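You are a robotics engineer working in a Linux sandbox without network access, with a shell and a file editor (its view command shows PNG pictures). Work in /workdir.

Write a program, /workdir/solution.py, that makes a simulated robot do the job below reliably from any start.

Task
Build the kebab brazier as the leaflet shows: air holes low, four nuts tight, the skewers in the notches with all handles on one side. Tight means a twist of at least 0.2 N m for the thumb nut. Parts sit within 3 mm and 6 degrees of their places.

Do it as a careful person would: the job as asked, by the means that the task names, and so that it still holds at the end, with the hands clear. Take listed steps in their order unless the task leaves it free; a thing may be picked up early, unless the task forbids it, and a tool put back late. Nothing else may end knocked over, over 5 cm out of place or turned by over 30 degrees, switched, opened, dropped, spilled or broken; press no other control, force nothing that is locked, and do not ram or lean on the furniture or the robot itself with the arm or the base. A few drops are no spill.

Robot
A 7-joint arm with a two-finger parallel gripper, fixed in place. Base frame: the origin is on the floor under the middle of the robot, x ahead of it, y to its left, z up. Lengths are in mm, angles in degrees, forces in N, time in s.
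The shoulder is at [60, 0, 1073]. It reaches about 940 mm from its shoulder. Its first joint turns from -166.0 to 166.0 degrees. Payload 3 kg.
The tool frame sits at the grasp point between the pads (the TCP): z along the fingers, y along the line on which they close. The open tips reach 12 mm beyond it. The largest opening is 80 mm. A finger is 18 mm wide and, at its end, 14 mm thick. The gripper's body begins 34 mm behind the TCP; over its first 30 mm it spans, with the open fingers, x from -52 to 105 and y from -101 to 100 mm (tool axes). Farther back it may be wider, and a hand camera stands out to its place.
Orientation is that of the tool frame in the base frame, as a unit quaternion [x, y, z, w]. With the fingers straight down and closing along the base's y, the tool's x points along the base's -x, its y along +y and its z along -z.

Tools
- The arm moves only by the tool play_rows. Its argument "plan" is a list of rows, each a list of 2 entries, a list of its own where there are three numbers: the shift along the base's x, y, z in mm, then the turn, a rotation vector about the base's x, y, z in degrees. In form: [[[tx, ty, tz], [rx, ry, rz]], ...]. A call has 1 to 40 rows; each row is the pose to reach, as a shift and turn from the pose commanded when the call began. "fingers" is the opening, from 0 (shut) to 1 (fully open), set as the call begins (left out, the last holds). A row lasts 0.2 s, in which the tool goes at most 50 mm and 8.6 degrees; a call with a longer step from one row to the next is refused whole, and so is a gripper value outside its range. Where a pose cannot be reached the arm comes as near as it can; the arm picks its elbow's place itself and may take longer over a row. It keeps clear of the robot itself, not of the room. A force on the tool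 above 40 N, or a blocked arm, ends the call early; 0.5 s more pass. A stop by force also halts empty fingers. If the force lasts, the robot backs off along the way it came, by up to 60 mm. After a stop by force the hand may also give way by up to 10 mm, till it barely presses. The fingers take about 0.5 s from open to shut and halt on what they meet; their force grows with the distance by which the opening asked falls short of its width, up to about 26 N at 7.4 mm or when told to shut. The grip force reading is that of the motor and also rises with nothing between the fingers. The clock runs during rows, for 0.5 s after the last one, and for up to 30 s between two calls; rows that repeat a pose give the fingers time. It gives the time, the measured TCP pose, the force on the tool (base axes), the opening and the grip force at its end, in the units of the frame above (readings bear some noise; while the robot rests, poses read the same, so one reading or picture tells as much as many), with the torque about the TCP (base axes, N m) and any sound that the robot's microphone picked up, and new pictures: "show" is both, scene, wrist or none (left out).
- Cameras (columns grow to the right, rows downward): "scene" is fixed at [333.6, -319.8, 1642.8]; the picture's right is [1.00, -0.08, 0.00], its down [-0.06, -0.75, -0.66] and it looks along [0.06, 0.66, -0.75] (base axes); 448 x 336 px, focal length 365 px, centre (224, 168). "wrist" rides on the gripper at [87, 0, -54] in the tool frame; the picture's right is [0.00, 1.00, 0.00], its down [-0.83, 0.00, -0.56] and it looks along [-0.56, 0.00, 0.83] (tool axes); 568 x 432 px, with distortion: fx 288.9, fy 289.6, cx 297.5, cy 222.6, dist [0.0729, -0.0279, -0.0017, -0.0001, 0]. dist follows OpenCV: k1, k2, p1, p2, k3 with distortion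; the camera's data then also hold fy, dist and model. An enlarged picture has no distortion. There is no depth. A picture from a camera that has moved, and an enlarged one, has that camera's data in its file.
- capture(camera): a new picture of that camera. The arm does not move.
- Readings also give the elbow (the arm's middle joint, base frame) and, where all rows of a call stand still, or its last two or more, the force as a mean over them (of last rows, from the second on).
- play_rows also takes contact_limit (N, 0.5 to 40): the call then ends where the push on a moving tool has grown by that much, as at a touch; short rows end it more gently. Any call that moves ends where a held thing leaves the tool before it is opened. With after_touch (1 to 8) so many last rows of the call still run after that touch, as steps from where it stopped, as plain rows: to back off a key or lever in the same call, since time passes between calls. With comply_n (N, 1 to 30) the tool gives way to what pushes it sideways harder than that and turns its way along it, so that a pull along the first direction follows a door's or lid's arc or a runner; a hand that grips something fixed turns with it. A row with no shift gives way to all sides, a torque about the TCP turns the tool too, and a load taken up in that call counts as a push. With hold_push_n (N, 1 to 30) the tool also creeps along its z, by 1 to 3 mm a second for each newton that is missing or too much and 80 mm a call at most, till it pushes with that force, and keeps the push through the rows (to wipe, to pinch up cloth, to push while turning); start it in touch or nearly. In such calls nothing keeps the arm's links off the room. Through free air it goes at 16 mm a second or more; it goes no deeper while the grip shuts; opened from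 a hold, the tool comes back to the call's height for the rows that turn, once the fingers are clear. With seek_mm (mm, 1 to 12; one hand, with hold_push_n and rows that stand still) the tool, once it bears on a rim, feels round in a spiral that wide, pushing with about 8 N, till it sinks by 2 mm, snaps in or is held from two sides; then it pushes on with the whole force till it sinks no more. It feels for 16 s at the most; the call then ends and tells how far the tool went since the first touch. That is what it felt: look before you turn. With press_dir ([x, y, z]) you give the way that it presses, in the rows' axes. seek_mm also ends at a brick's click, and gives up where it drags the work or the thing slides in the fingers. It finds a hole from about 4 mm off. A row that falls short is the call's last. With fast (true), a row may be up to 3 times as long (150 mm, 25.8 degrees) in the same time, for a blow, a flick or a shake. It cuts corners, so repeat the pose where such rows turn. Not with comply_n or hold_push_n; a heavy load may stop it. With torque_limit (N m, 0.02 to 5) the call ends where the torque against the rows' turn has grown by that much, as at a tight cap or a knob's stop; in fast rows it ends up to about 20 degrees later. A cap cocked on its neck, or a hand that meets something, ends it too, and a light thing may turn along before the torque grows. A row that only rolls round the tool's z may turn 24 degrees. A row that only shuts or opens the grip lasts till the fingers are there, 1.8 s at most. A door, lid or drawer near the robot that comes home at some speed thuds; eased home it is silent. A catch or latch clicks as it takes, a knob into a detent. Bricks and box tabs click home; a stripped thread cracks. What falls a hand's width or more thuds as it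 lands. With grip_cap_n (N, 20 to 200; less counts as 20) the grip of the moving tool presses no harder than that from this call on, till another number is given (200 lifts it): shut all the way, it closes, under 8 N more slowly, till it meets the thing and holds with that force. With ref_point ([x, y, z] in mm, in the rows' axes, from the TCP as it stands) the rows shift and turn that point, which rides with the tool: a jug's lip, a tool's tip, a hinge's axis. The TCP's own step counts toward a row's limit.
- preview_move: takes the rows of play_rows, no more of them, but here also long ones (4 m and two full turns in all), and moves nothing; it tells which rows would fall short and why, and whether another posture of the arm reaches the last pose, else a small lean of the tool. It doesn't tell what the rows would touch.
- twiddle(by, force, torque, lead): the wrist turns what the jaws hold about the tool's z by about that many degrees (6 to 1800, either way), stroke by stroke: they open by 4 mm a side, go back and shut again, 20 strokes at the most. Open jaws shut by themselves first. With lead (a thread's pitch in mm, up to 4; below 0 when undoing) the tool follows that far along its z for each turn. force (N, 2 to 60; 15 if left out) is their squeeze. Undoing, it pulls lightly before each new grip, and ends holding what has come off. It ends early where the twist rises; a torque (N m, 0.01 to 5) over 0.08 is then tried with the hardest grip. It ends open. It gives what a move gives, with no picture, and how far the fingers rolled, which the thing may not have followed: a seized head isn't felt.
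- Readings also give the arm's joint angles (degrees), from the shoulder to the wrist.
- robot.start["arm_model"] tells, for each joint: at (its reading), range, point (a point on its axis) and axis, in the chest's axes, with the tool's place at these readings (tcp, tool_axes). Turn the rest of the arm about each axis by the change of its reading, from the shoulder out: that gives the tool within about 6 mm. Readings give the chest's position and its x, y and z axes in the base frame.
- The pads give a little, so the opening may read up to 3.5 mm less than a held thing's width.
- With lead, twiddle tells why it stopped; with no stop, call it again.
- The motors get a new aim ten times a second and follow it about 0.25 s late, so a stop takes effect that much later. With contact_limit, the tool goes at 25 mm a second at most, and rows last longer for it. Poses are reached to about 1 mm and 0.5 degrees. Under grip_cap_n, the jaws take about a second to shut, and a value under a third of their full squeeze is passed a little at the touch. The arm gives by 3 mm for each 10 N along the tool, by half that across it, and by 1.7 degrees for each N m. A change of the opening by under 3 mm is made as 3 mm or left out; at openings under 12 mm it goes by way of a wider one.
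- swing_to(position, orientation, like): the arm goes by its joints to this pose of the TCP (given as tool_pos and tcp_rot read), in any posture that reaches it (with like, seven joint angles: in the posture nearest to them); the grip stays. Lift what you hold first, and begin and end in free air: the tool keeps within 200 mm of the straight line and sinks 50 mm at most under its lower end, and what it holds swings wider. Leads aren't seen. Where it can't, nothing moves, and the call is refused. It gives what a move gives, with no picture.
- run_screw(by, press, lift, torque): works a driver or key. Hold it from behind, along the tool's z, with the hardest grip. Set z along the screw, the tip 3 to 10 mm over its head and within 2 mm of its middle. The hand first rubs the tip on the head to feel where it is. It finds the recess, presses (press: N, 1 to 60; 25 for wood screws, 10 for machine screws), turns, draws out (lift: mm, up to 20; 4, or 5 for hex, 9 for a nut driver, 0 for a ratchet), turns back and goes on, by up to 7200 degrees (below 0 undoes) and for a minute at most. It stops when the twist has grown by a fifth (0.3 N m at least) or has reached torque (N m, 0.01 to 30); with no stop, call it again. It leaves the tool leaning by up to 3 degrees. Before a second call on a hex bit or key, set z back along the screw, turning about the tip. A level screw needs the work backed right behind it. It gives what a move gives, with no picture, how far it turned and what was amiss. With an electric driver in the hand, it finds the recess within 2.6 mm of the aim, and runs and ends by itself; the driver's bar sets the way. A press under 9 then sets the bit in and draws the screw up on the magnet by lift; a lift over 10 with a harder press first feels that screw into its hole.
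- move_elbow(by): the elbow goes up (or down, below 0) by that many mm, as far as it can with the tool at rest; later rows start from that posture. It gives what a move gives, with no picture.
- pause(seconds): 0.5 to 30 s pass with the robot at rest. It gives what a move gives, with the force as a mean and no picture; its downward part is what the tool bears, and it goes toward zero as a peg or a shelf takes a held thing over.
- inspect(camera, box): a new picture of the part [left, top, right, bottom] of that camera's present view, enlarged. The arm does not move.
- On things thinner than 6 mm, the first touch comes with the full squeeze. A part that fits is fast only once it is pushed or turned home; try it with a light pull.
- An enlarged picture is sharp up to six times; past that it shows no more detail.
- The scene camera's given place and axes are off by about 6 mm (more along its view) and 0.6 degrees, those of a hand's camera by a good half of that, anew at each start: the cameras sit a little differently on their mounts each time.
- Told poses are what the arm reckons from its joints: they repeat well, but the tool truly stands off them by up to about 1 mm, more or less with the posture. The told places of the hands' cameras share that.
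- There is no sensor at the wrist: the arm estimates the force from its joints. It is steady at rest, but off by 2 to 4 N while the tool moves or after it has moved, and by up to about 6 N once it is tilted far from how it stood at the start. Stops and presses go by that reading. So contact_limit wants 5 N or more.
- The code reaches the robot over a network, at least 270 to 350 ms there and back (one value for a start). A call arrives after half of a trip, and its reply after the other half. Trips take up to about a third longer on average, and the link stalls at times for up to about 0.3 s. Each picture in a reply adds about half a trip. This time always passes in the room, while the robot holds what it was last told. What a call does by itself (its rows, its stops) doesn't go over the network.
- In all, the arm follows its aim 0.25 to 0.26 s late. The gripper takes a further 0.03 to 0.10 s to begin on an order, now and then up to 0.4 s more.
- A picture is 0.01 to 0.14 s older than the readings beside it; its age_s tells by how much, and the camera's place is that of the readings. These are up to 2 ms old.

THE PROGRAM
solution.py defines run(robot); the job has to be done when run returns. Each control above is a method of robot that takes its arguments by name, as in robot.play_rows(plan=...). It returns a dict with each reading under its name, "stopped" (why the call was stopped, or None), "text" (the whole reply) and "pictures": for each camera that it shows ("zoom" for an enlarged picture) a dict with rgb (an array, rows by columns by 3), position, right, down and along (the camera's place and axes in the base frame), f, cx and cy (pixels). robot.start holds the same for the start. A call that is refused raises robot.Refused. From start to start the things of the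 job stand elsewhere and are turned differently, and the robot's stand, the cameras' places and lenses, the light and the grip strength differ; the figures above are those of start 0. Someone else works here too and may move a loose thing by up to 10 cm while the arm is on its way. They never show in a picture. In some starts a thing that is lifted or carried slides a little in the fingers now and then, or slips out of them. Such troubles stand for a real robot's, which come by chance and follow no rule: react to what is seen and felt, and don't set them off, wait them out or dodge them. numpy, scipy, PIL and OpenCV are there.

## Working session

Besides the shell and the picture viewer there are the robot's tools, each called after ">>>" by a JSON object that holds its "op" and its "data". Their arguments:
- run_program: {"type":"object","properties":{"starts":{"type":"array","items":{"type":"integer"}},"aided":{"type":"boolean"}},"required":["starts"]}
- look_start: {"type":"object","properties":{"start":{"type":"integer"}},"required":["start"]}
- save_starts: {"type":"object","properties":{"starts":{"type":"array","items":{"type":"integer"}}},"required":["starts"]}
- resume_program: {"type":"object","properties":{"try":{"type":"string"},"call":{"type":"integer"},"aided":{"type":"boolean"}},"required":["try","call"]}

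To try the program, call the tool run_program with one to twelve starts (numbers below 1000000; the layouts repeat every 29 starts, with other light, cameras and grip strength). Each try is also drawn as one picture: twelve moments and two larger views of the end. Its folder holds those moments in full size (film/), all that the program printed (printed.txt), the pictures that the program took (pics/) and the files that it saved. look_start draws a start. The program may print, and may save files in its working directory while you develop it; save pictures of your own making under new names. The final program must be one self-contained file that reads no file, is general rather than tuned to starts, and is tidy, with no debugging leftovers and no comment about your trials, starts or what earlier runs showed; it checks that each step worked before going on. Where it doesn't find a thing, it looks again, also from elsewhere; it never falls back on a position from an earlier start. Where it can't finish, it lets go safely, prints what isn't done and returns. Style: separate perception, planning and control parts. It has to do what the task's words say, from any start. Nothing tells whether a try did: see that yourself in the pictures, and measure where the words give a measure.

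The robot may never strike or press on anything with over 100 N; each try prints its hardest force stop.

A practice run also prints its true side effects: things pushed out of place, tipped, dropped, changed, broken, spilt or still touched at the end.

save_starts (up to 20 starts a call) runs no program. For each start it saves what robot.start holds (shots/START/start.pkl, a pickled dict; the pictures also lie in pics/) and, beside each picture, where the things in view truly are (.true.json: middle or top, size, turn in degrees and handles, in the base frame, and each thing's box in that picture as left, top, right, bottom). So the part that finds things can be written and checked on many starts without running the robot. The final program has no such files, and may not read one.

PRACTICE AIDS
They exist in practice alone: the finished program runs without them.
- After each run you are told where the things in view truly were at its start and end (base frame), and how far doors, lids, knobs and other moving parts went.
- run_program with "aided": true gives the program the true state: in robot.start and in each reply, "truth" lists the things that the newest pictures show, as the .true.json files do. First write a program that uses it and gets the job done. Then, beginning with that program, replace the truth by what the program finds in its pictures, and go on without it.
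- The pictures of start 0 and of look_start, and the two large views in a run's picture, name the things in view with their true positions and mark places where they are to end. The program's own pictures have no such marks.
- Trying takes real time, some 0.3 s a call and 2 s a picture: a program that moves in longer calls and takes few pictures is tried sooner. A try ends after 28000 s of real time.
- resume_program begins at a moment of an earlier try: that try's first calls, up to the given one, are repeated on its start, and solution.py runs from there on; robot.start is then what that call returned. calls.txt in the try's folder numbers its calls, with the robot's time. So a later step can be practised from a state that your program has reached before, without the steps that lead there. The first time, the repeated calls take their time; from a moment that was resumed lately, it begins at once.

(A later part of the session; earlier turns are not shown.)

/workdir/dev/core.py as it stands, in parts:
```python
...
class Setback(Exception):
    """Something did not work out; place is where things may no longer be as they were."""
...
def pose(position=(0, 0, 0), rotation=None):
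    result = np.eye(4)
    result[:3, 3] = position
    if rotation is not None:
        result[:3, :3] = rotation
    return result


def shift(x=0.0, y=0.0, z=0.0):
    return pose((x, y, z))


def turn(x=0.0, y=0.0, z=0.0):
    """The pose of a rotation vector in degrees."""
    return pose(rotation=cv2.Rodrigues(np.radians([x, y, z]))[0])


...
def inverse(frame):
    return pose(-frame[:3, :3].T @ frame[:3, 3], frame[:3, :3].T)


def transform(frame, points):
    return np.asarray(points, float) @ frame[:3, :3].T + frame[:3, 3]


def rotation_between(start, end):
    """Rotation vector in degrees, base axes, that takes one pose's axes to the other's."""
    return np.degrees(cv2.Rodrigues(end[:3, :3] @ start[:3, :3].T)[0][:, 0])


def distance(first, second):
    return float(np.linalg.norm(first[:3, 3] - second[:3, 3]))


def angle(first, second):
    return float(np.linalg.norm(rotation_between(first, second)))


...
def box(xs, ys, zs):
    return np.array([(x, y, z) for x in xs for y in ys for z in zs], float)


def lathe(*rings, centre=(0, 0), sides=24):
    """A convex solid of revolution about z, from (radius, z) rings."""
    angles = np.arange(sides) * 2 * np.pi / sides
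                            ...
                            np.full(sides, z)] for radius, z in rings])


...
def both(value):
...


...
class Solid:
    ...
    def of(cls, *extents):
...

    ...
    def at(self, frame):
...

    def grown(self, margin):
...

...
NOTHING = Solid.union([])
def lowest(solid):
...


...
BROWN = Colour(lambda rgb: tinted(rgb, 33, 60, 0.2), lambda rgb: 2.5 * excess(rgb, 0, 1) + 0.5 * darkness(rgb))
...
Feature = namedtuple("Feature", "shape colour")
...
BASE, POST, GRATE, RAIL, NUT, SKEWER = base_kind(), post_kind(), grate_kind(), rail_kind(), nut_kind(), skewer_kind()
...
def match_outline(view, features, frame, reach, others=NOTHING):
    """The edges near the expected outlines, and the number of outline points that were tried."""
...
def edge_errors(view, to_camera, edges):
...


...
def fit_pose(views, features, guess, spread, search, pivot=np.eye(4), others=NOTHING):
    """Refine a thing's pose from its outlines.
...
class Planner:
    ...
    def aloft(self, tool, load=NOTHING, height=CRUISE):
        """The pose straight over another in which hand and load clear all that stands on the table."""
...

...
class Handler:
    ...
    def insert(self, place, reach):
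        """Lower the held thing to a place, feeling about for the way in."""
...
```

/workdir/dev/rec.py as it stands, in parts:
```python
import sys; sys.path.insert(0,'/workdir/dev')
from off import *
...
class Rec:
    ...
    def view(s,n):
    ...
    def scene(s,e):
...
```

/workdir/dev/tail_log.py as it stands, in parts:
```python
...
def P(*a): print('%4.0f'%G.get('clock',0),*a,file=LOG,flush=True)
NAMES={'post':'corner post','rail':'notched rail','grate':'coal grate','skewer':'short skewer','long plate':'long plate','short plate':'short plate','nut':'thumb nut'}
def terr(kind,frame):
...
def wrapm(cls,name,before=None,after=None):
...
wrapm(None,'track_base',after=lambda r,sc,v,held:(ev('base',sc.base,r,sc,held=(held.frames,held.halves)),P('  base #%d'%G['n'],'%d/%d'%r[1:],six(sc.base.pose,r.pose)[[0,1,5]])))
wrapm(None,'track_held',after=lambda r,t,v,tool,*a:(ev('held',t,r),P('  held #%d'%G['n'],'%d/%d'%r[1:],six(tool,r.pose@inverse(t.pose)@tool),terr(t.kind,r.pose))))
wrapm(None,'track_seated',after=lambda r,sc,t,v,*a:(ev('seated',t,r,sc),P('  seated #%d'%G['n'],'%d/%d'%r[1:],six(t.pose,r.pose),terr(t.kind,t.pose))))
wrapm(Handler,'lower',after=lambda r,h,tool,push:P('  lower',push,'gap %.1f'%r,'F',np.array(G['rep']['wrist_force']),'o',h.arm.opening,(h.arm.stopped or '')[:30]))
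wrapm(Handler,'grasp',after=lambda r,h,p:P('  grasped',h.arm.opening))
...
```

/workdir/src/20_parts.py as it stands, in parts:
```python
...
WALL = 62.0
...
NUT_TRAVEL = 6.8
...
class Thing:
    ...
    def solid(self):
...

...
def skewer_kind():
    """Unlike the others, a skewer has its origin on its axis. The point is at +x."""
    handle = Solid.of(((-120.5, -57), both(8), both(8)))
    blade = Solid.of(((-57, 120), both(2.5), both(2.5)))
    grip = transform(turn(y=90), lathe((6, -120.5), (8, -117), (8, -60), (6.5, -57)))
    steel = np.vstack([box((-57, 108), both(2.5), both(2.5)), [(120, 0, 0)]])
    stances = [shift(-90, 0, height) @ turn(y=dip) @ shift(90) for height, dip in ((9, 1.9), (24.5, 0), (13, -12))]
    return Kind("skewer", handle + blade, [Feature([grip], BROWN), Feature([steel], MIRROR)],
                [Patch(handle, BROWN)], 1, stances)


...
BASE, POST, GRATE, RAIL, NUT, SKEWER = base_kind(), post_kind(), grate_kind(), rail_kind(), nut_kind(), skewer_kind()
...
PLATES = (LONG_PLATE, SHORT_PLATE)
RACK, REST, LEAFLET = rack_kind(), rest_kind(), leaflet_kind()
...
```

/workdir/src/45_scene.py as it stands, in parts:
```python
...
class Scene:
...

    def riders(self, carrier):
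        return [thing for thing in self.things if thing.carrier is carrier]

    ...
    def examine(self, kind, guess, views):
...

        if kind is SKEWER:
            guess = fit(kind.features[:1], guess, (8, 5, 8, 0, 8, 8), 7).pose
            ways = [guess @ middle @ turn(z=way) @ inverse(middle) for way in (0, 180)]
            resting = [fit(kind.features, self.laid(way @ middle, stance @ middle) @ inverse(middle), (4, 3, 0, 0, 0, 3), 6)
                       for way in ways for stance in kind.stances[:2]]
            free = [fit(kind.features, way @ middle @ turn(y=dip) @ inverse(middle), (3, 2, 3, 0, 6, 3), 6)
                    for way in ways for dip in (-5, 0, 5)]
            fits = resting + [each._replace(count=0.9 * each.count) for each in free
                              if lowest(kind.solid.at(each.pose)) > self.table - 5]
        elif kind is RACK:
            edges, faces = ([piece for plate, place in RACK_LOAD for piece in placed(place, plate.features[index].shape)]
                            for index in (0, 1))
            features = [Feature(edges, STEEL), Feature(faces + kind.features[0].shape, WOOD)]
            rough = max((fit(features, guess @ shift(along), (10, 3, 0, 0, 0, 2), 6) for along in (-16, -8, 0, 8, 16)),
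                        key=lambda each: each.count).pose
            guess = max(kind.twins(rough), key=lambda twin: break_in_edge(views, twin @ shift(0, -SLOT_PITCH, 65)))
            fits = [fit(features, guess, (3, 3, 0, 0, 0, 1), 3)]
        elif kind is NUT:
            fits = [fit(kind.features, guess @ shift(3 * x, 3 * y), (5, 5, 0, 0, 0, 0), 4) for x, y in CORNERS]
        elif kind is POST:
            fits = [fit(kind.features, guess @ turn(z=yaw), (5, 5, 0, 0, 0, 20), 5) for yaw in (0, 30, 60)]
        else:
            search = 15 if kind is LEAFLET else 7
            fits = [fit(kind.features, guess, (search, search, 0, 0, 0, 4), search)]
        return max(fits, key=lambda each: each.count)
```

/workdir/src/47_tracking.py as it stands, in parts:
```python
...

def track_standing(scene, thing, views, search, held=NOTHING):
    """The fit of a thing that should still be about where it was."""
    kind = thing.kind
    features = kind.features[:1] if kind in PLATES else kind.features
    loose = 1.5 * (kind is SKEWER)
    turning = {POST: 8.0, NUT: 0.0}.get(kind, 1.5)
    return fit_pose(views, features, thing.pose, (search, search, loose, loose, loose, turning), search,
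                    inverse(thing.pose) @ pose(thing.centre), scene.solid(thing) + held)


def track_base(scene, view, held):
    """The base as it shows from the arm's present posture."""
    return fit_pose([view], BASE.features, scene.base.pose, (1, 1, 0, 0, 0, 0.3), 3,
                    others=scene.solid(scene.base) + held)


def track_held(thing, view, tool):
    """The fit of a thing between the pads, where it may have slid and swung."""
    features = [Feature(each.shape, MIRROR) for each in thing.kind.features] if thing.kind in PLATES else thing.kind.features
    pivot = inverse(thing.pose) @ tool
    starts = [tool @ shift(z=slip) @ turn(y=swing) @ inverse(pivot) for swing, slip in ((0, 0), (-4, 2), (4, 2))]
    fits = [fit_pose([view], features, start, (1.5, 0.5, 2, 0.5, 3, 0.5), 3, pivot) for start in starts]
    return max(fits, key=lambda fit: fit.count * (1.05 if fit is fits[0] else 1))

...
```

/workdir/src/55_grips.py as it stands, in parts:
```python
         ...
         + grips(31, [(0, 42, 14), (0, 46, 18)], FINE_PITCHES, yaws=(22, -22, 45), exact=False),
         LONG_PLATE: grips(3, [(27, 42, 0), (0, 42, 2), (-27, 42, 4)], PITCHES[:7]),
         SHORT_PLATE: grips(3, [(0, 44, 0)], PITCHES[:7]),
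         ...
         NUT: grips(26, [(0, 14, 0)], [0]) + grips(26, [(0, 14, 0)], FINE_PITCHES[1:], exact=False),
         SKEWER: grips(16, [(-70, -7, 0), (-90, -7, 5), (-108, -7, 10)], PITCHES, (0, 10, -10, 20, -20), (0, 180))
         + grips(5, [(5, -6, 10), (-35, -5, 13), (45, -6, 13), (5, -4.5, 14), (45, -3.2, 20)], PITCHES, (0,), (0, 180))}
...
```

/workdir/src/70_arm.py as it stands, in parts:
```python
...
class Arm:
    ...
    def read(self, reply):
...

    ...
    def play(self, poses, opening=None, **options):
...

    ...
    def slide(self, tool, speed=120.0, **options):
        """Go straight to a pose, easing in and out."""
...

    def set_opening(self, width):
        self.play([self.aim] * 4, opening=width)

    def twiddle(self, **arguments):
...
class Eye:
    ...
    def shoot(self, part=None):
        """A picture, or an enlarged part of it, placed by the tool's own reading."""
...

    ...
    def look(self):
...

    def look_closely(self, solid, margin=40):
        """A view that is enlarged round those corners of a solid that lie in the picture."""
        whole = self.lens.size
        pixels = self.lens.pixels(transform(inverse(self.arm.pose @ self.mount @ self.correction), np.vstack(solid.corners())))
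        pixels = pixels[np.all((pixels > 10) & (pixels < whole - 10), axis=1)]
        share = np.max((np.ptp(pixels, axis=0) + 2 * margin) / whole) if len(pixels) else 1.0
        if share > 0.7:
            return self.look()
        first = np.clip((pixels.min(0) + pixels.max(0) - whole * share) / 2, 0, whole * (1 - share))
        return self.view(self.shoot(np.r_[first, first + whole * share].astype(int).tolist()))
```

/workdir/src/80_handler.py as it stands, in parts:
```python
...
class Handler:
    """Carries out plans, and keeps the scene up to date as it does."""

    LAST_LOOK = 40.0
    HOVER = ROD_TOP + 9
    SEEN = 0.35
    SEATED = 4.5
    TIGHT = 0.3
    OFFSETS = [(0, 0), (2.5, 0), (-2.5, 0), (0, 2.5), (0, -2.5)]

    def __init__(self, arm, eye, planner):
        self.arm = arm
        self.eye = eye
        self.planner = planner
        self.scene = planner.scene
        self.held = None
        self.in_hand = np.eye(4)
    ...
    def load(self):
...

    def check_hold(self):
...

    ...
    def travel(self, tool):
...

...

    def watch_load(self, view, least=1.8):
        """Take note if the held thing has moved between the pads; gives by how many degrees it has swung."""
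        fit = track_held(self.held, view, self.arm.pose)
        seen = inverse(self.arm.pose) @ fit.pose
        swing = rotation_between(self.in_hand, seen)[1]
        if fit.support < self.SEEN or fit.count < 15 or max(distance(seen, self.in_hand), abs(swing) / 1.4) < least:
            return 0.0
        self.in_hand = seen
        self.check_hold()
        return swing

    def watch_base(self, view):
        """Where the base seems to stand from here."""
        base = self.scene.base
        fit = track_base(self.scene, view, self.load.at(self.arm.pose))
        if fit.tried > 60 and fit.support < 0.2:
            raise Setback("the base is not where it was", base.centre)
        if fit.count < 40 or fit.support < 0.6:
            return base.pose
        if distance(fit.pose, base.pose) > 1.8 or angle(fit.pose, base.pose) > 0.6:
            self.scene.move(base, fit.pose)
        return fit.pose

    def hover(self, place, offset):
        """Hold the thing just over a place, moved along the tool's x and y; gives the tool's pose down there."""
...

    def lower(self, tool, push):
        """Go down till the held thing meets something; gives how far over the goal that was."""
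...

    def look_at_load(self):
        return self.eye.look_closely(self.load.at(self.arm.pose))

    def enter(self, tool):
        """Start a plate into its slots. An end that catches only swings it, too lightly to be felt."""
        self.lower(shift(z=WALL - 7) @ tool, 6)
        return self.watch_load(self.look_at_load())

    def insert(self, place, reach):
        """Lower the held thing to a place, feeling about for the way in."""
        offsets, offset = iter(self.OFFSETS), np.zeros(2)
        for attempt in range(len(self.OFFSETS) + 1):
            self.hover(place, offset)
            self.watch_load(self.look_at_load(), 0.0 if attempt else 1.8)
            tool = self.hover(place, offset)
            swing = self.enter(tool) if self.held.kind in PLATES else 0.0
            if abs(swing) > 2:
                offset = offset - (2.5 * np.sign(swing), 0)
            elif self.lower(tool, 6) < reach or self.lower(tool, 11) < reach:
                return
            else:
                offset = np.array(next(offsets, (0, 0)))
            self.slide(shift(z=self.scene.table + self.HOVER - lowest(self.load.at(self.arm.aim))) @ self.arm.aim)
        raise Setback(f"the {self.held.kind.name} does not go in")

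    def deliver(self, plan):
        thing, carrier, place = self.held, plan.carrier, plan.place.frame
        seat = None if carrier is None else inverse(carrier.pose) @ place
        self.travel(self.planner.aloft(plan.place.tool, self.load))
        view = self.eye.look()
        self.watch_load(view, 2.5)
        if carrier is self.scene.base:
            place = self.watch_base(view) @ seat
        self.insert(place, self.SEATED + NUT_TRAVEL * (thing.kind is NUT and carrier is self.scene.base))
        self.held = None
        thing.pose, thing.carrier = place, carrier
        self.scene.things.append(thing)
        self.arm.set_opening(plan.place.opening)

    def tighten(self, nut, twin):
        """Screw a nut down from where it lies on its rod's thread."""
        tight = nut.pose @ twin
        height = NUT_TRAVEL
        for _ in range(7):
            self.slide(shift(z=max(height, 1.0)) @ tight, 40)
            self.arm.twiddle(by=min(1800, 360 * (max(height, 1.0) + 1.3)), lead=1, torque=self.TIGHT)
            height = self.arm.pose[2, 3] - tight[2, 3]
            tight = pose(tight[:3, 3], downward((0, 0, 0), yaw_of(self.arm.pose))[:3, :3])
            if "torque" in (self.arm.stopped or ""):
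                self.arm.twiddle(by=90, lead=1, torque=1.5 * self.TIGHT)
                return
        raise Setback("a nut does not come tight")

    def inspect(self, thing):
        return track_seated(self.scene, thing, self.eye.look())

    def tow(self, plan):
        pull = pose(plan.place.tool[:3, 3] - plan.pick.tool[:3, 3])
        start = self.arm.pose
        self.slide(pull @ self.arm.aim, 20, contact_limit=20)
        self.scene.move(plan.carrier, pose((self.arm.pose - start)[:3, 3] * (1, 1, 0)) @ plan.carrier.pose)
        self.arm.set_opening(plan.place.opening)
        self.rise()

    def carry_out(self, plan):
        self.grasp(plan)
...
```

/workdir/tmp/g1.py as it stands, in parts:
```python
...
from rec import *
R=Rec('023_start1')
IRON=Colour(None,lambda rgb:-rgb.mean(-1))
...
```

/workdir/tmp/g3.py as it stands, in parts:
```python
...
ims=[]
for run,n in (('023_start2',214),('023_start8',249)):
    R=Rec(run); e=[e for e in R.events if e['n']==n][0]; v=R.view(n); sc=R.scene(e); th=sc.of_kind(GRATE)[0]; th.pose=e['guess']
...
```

View /workdir/tmp/b.png

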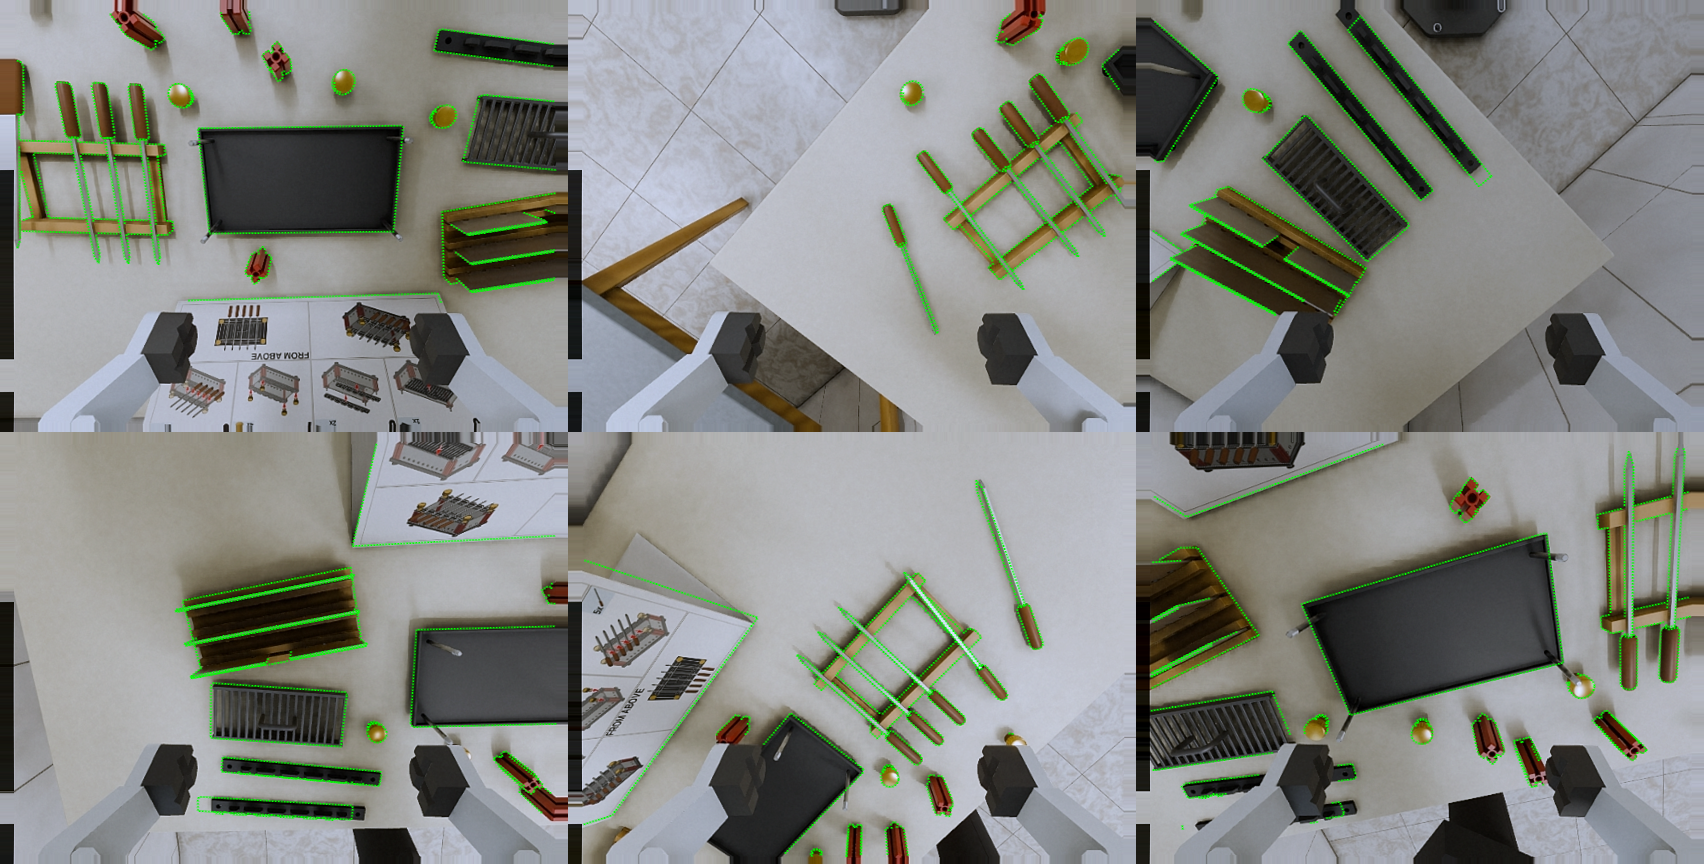

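View /workdir/tmp/a.png

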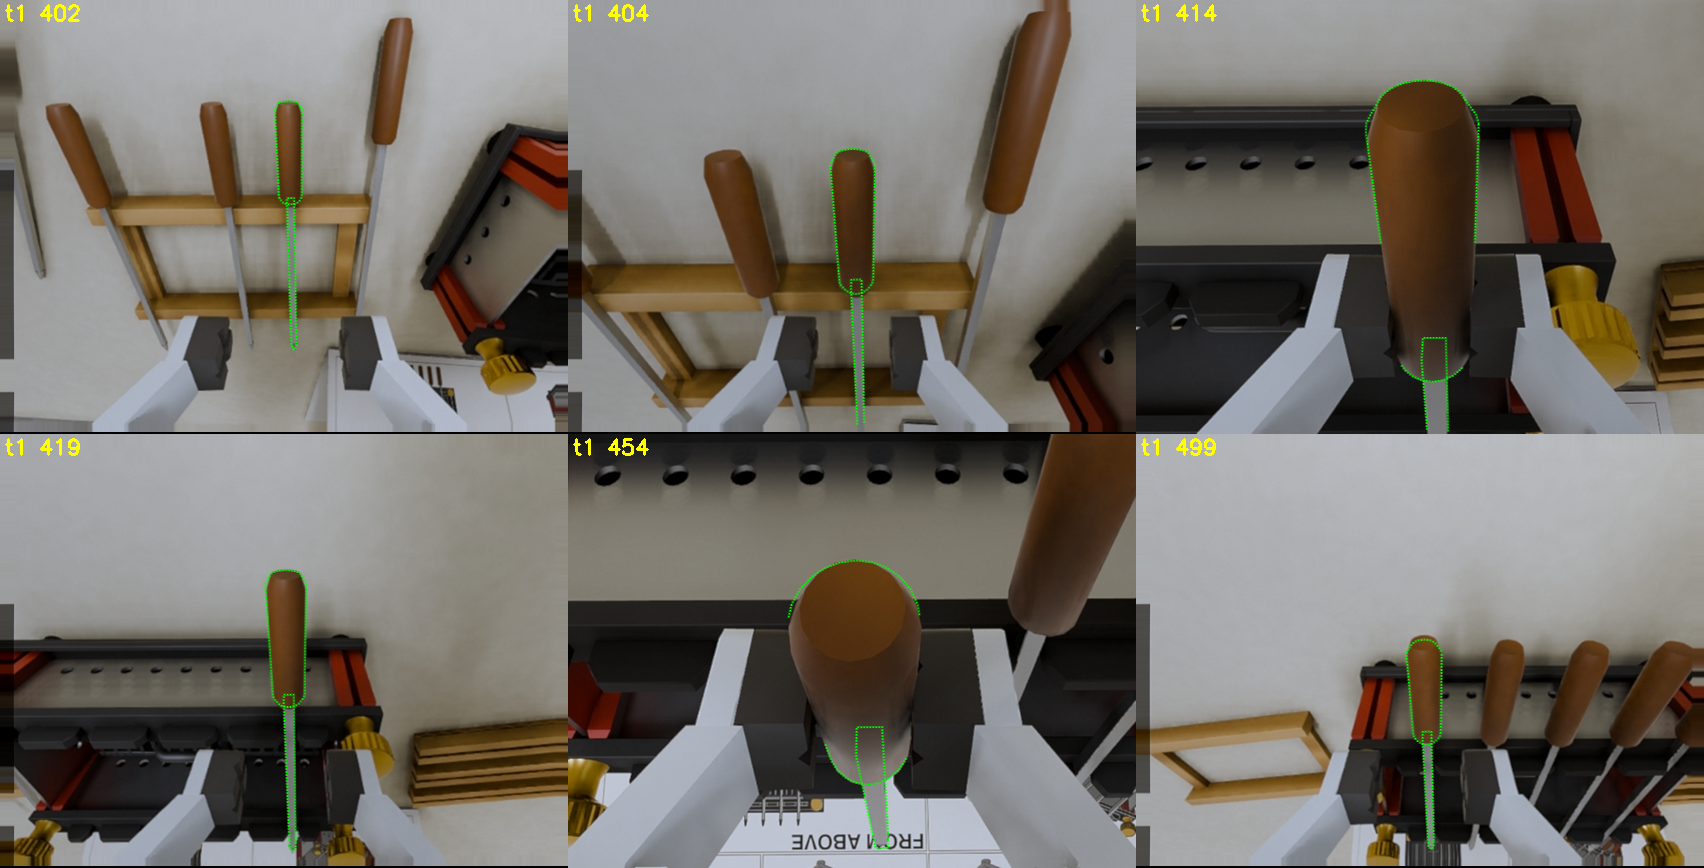

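```bash
cd /workdir; cat > tmp/g4.py <<'E'
import sys; sys.path.insert(0,'/workdir/dev')
from rec import *
from scipy.optimize import minimize
D=[]
for run in ('023_start1','023_start8'):
    R=Rec(run)
    for e in R.events:
        if e['kind']=='skewer':
            v=R.view(e['n']); tr=R.shots[e['n']]['truth']; t=min((t for t in tr if t['name']=='short skewer'),key=lambda t:np.linalg.norm(e['fit'][0][:3,3]-t['centre']))
            if e['what']=='seated' or e['what']=='held' and v.focal[0]>300: D.append((v,e['fit'][0],e['what'],t))
def feats(p): return [Feature([transform(turn(y=90),lathe((p[0],-120),(p[1],p[2]),(p[1],p[3]),(p[4],p[5]),sides=48))],BROWN),SKEWER.features[1]]
def run(p,verbose=False):
    tot=0;n=0
    for v,P,w,t in D:
        F=feats(p); f=fit_pose([v],F,P,(3,2,2*(w=='held'),0,3*(w=='held'),1),2,shift(-85))
        ed,tr=match_outline(v,F[:1],f.pose,4); er=edge_errors(v,inverse(v.pose)@f.pose,ed); tot+=np.log1p(er**2).sum(); n+=len(er)
        if verbose: print(w,f[1:],(f.pose[:3,3]-t['centre'])@f.pose[:3,:3])
    return tot/n
p=np.array([6,8,-112,-62,6.5,-57.]); best=run(p); print(run([6,8,-117,-60,6.5,-57]),best)
for step in (1,.5):
  for i,s in list(enumerate((.5,.2,3,3,.5,1)))*2:
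    if i==1: continue
    for sg in(1,-1):
        q=p.copy(); q[i]+=sg*s*step; c=run(q)
        if c<best: best,p=c,q; break
print(p,best); run(p,True)
E
python3 tmp/g4.py
```

```text
0.45330866171547834 0.3298811616410137
[   6.     8.  -113.5  -60.5    7.   -56. ] 0.23408118125088886
held (124, 172) [0.72 0.93 0.15]
seated (147, 162) [-0.21 -0.1   0.56]
held (119, 172) [0.14 0.58 0.72]
seated (151, 163) [-0.47  0.63  0.56]
held (73, 145) [0.25 0.44 0.05]
seated (94, 120) [0.09 0.2  0.56]
held (124, 178) [-0.2   0.67  0.27]
seated (135, 156) [0.35 0.62 0.56]
held (41, 118) [3.57 0.83 1.01]
seated (103, 125) [0.46 0.81 0.56]
held (135, 176) [-0.03 -0.42 -0.21]
seated (147, 164) [-0.4  -0.47  0.52]
held (139, 176) [ 0.35 -0.52 -0.41]
seated (153, 163) [-0.28 -0.41  0.52]
held (138, 178) [-0.29 -0.02 -0.47]
seated (151, 161) [-0.67 -0.8   0.52]
held (133, 180) [ 0.25  0.29 -0.05]
seated (144, 156) [ 0.09 -0.23  0.52]
held (137, 176) [ 0.22  0.23 -0.37]
seated (153, 162) [-0.08  0.26  0.52]
```

```bash
cd /workdir; cat > dev/ed.py <<'E'
def sub(f,a,b,n=1):
    f='/workdir/src/'+f if '/' not in f else f
    s=open(f).read(); assert a in s,(f,a); open(f,'w').write(s.replace(a,b,n))
def between(f,a,b,new):
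    f='/workdir/src/'+f if '/' not in f else f
    s=open(f).read(); i=s.index(a); j=s.index(b,i) if b else len(s); open(f,'w').write(s[:i]+new+s[j:])
E
python3 - <<'E'
import sys; sys.path.insert(0,'dev')
from ed import *
sub('20_parts.py','lathe((6, -120.5), (8, -117), (8, -60), (6.5, -57))','lathe((6, -120), (8, -113.5), (8, -60.5), (7, -56))')
sub('20_parts.py','Solid.of(((-120.5, -57), both(8), both(8)))','Solid.of(((-120, -56), both(8), both(8)))')
sub('20_parts.py','Solid.of(((-57, 120), both(2.5), both(2.5)))','Solid.of(((-56, 120), both(2.5), both(2.5)))')
sub('20_parts.py','box((-57, 108), both(2.5), both(2.5))','box((-56, 108), both(2.5), both(2.5))')
between('47_tracking.py','def track_standing',None,'''def track_standing(scene, thing, views, search, held=NOTHING):
    """The fit of a thing that should still be about where it was."""
    kind = thing.kind
    features = kind.features[:1] if kind in PLATES else kind.details if scene.is_over_base(thing) else kind.features
    turning = {POST: 8.0, NUT: 0.0}.get(kind, 1.5)
    return fit_pose(views, features, thing.pose, (search, search, 0, 0, 0, turning), search,
                    inverse(thing.pose) @ pose(thing.centre), (scene.solid(thing) + held).grown(-0.5))


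def track_base(scene, view, held):
    """The base as it shows from the arm's present posture."""
    return fit_pose([view], BASE.features, scene.base.pose, (1, 1, 0, 0, 0, 0.3), 3,
                    others=scene.solid(scene.base) + held)


def track_held(scene, thing, view, tool):
    """The fit of a thing between the pads, where it may have slid and swung."""
    pivot = inverse(thing.pose) @ tool
    starts = [tool @ shift(z=slip) @ turn(y=swing) @ inverse(pivot) for swing, slip in ((0, 0), (-4, 2), (4, 2))]
    fits = [fit_pose([view], thing.kind.details, start, (1.5, 0.5, 2, 0.5, 3, 0.5), 3, pivot, scene.solid())
            for start in starts]
    return max(fits, key=lambda fit: fit.count * (1.05 if fit is fits[0] else 1))
''')
sub('45_scene.py','''    def riders(self''','''    def is_over_base(self, thing):
        return bool(np.all(np.abs(transform(inverse(self.base.pose), thing.centre)[:2]) < BASE.size[:2] / 2))

    def riders(self''')
sub('45_scene.py','''            fits = resting + [each._replace(count=0.9 * each.count) for each in free
                              if lowest(kind.solid.at(each.pose)) > self.table - 5]''',
'''            fits = resting + [each._replace(count=0.9 * each.count) for each in free
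                              if lowest(kind.solid.at(each.pose)) > self.table - 5
                              and all(distance(each.pose, other.pose) > 7 or angle(each.pose, other.pose) > 3.5
                                      for other in resting)]''')
sub('45_scene.py','''        else:
            search = 15 if kind is LEAFLET else 7
            fits = [fit(kind.features, guess, (search, search, 0, 0, 0, 4), search)]''',
'''        elif kind is LEAFLET:
            fits = [fit(kind.features, guess, (15, 15, 0, 0, 0, 4), 15)]
        else:
            fits = [fit(kind.features, guess @ shift(along), (7, 7, 0, 0, 0, 4), 7) for along in (0, -10, 10, -20, 20)]''')
sub('55_grips.py','[(27, 42, 0), (0, 42, 2), (-27, 42, 4)]','[(27, 42, 0), (36, 42, 3)]')
sub('55_grips.py','[(-70, -7, 0), (-90, -7, 5), (-108, -7, 10)]','[(-70, -6, 0), (-90, -6, 5), (-105, -6, 10)]')
sub('70_arm.py','''        self.play([self.aim] * 4, opening=width)
''','''        """A stop by force halts the fingers too, so they are told again."""
        for _ in range(3):
            self.play([self.aim] * 4, opening=width)
            if not self.stopped:
                break
''')
between('70_arm.py','    def look_closely',None,'''    def look_closely(self, points, margin=40):
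        """A view that is enlarged round those of some points that lie in the picture."""
        whole = self.lens.size
        pixels = self.lens.pixels(transform(inverse(self.arm.pose @ self.mount @ self.correction), points))
        pixels = pixels[np.all((pixels > 10) & (pixels < whole - 10), axis=1)]
        share = np.max((np.ptp(pixels, axis=0) + 2 * margin) / whole) if len(pixels) else 1.0
        if share > 0.85:
            return self.look()
        first = np.clip((pixels.min(0) + pixels.max(0) - whole * share) / 2, 0, whole * (1 - share))
        return self.view(self.shoot(np.r_[first, first + whole * share].astype(int).tolist()))
''')
between('80_handler.py','    def watch_load','    def watch_base','''    def watch_load(self):
        """Take note of how the held thing lies between the pads; gives by how many degrees it has swung."""
        kind, corners = self.held.kind, np.vstack(self.load.corners())
        if kind in (GRATE, RAIL):
            view = self.eye.look()
        else:
            view = self.eye.look_closely(transform(self.arm.pose, corners[corners[:, 0] > -15] if kind in PLATES else corners))
        fit = track_held(self.scene, self.held, view, self.arm.pose)
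        seen = inverse(self.arm.pose) @ fit.pose
        swing = rotation_between(self.in_hand, seen)[1]
        change = max(np.linalg.norm((seen @ inverse(self.in_hand))[:3, 3]), abs(swing) / 1.4)
        if fit.support < 0.5 or fit.count < 15 or change < self.NOTICEABLE.get(kind, 0.0):
            return 0.0
        self.in_hand = seen
        self.check_hold()
        return swing

''')
sub('80_handler.py','''    OFFSETS = ''','''    NOTICEABLE = {POST: 2.0, NUT: 1.5, SKEWER: 1.5}
    OFFSETS = ''')
between('80_handler.py','    def look_at_load','    def tighten','''    def enter(self, tool):
        """Start a plate into its slots. An end that catches only swings it, too lightly to be felt."""
        self.lower(shift(z=WALL - 7) @ tool, 6)
        return self.watch_load()

    def insert(self, place, reach):
        """Lower the held thing to a place, feeling about for the way in."""
        offsets, offset = iter(self.OFFSETS), np.zeros(2)
        for _ in range(len(self.OFFSETS) + 2):
            self.hover(place, offset)
            self.watch_load()
            tool = self.hover(place, offset)
            swing = self.enter(tool) if self.held.kind in PLATES else 0.0
            if abs(swing) > 2.5:
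                offset = offset - (2.0 * np.sign(swing), 0)
            elif self.lower(tool, 6) < reach or self.lower(tool, 11) < reach:
                return
            else:
                offset = np.array(next(offsets, (0, 0)))
            self.slide(shift(z=self.scene.table + self.HOVER - lowest(self.load.at(self.arm.aim))) @ self.arm.aim)
        raise Setback(f"the {self.held.kind.name} does not go in")

    def deliver(self, plan):
        thing, carrier, place = self.held, plan.carrier, plan.place.frame
        self.travel(self.planner.aloft(plan.place.tool, self.load))
        if carrier is self.scene.base:
            seat = inverse(carrier.pose) @ place
            place = self.watch_base(self.eye.look()) @ seat
        self.insert(place, NUT_TRAVEL + 3 if thing.kind is NUT and carrier is self.scene.base else self.SEATED)
        self.held = None
        thing.pose, thing.carrier = place, carrier
        self.scene.things.append(thing)
        self.arm.set_opening(plan.place.opening)

''')
between('80_handler.py','    def inspect','    def tow','''    def inspect(self, thing):
        """Check that a thing has stayed where it was let go of."""
        fit = track_standing(self.scene, thing, [self.eye.look()], 6 if thing.kind is SKEWER else 4)
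        if fit.support < self.SEEN:
            raise Setback(f"the {thing.kind.name} did not stay in place", thing.centre)
        if thing.carrier is None:
            thing.pose = fit.pose
        elif thing.kind in (GRATE, SKEWER) and distance(fit.pose, thing.pose) > 2.2:
            thing.pose, thing.carrier = fit.pose, None
            raise Setback(f"the {thing.kind.name} lies off its place")

''')
sub('/workdir/dev/tail_log.py',"after=lambda r,t,v,tool,*a:","after=lambda r,sc,t,v,tool,*a:")
between('/workdir/dev/tail_log.py',"wrapm(None,'track_seated'","wrapm(Handler,'lower'","wrapm(Handler,'inspect',before=lambda h,t:P('  inspect',terr(t.kind,t.pose)))\n")
E
cat > dev/tail_notight.py <<'E'
def _tighten(self,nut,twin): nut.pose=shift(z=NUT_TRAVEL)@nut.pose
Handler.tighten=_tighten
E
python3 dev/build.py dev/tail_log.py dev/tail_notight.py; dev/par.sh tmp/p1.py | cut -c1-250; dev/par.sh tmp/d5.py | grep -o "^[0-9]* \|rail [^;]*\|skewer.*" | paste - - - 
```

```text
built 1919 lines
0 2s 
1 3s 
2 5s rail: PARK nut3(x0 y0 r0 p13)
3 2s 
4 22s nut: PARK nut3(x0 y0 r0 p13), PARK nut3(x0 y0 r0 p-13) | skewe: 28(x-105 y-6 r-10 p31)
5 6s rail: PARK nut3(x0 y0 r0 p13) | skewe: 24(x5 y0 r0 p-6)
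6 7s nut: PARK nut3(x0 y0 r0 p-13) | skewe: 27(x5 y0 r0 p-13)
7 2s skewe: 16(x45 y0 r0 p0)
8 5s long : PARK nut3(x0 y0 r0 p-13) | nut: PARK nut3(x0 y0 r0 p-13)
9 5s nut: PARK nut3(x0 y0 r0 p13) | skewe: 33(x5 y180 r0 p32)
10 3s skewe: 16(x45 y0 r0 p-13)
11 8s long : TOW 20 c14(x0 y0 r0 p0) | nut: PARK nut5(x0 y0 r0 p-21)
12 15s post: 21(x0 y0 r0 p-17) | short: PARK skewer14(x-70 y0 r0 p0) | skewe: 16(x-70 y-179 r10 p6), 24(x5 y180 r0 p6)
13 14s skewe: 20(x-105 y180 r0 p-21), 16(x-70 y0 r0 p-21)
14 4s rail: PARK nut4(x0 y0 r0 p-6)
15 4s long : TOW 40 c33(x0 y0 r0 p0)
16 3s skewe: 15(x-105 y180 r0 p-6)
17 5s rail: PARK nut1(x0 y0 r0 p6)
18 15s post: PARK skewer22(x-70 y180 r0 p21), PARK skewer20(x-70 y0 r0 p-21), TOW 10 c30(x0 y0 r0 p-13), 23(x0 y0 r0 p38) | nut: PARK nut3(x0 y0 r0 p-13)
19 3s post: PARK nut0(x0 y0 r0 p0)
0 	rail 1.1/-0.4 0.6/-0.4	skewer 1.8/0.6 1.9/0.6 1.8/0.5 1.8/-0.5 2.3/0.2
1 	rail 1.4/0.0 0.9/0.3	skewer 1.5/0.3 1.5/0.3 2.2/0.2 1.9/0.3 1.3/-0.1
2 	rail 0.8/0.3 0.5/-0.0	skewer 0.9/0.7 2.4/0.1 1.6/0.1 2.0/0.4 1.9/0.0
3 	rail 1.0/-0.4 0.9/-0.3	skewer 1.5/-0.1 0.8/-0.2 1.3/-0.2 1.5/-0.2 1.7/0.0
4 	rail 1.1/0.1 0.9/-0.1	skewer 1.3/-0.3 0.5/0.0 1.0/-0.3 1.0/-0.4 1.6/0.2
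5 	rail 1.0/-0.4 0.9/0.3	skewer 0.7/-0.2 3.0/-1.2 0.7/-0.0 1.0/-0.2 1.1/-0.2
6 	rail 1.7/0.0 1.4/-0.0	skewer 1.5/0.2 1.6/0.2 1.3/0.4 1.8/0.4 1.4/0.2
7 	rail 1.0/-0.1 0.8/-0.4	skewer 0.9/-0.1 0.9/0.4 0.9/0.6 0.7/-0.4 0.3/0.3
8 	rail 2.0/-0.3 1.2/0.4	skewer 1.3/-0.4 1.6/-0.4 1.0/0.2 1.5/-0.3 1.4/0.3
9 	rail 0.8/-0.2 0.3/0.3	skewer 0.7/-0.1 0.8/-0.0 0.9/-0.2 0.8/0.0 2.3/-0.4
10 	rail 2.0/-0.2 1.9/0.3	skewer 1.4/0.0 1.3/0.2 1.4/-0.3 1.2/-0.1 1.6/0.2
11 	rail 0.6/-0.4 0.3/-0.3	skewer 0.8/-0.0 0.7/-0.0 0.5/0.0 1.4/0.7 1.0/0.3
12 	rail 0.8/-0.5 0.5/-0.0	skewer 1.0/-0.2 0.9/0.4 1.2/-0.2 1.1/-0.1 1.7/-0.1
13 	rail 0.6/-0.4 1.0/-0.7	skewer 1.2/0.2 1.3/0.3 0.8/0.2 1.5/0.2 1.0/-0.3
14 	rail 0.7/0.1 0.9/-0.1	skewer 1.8/0.1 0.5/-0.4 1.2/0.2 1.3/0.3 1.3/0.1
15 	rail 0.8/-0.5 0.8/-0.0	skewer 3.2/1.2 0.8/0.4 0.5/0.4 1.1/0.5 0.7/0.4
16 	rail 0.7/-0.1 0.8/-0.0	skewer 0.8/-0.3 1.3/-0.2 0.9/-0.2 2.7/1.1 1.2/-0.3
17 	rail 1.5/-0.4 1.6/0.4	skewer 1.7/-0.4 1.3/-0.3 1.3/-0.3 1.5/-0.3 1.4/-0.2
18 	rail 0.6/-0.3 0.6/-0.2	skewer 1.1/0.1 0.7/0.1 0.7/-0.0 0.7/0.0 0.8/-0.0
19 	rail 0.9/0.2 1.0/-0.1	skewer 1.1/-0.8 1.2/-0.0 1.5/0.1 1.4/0.1 1.3/0.4
```

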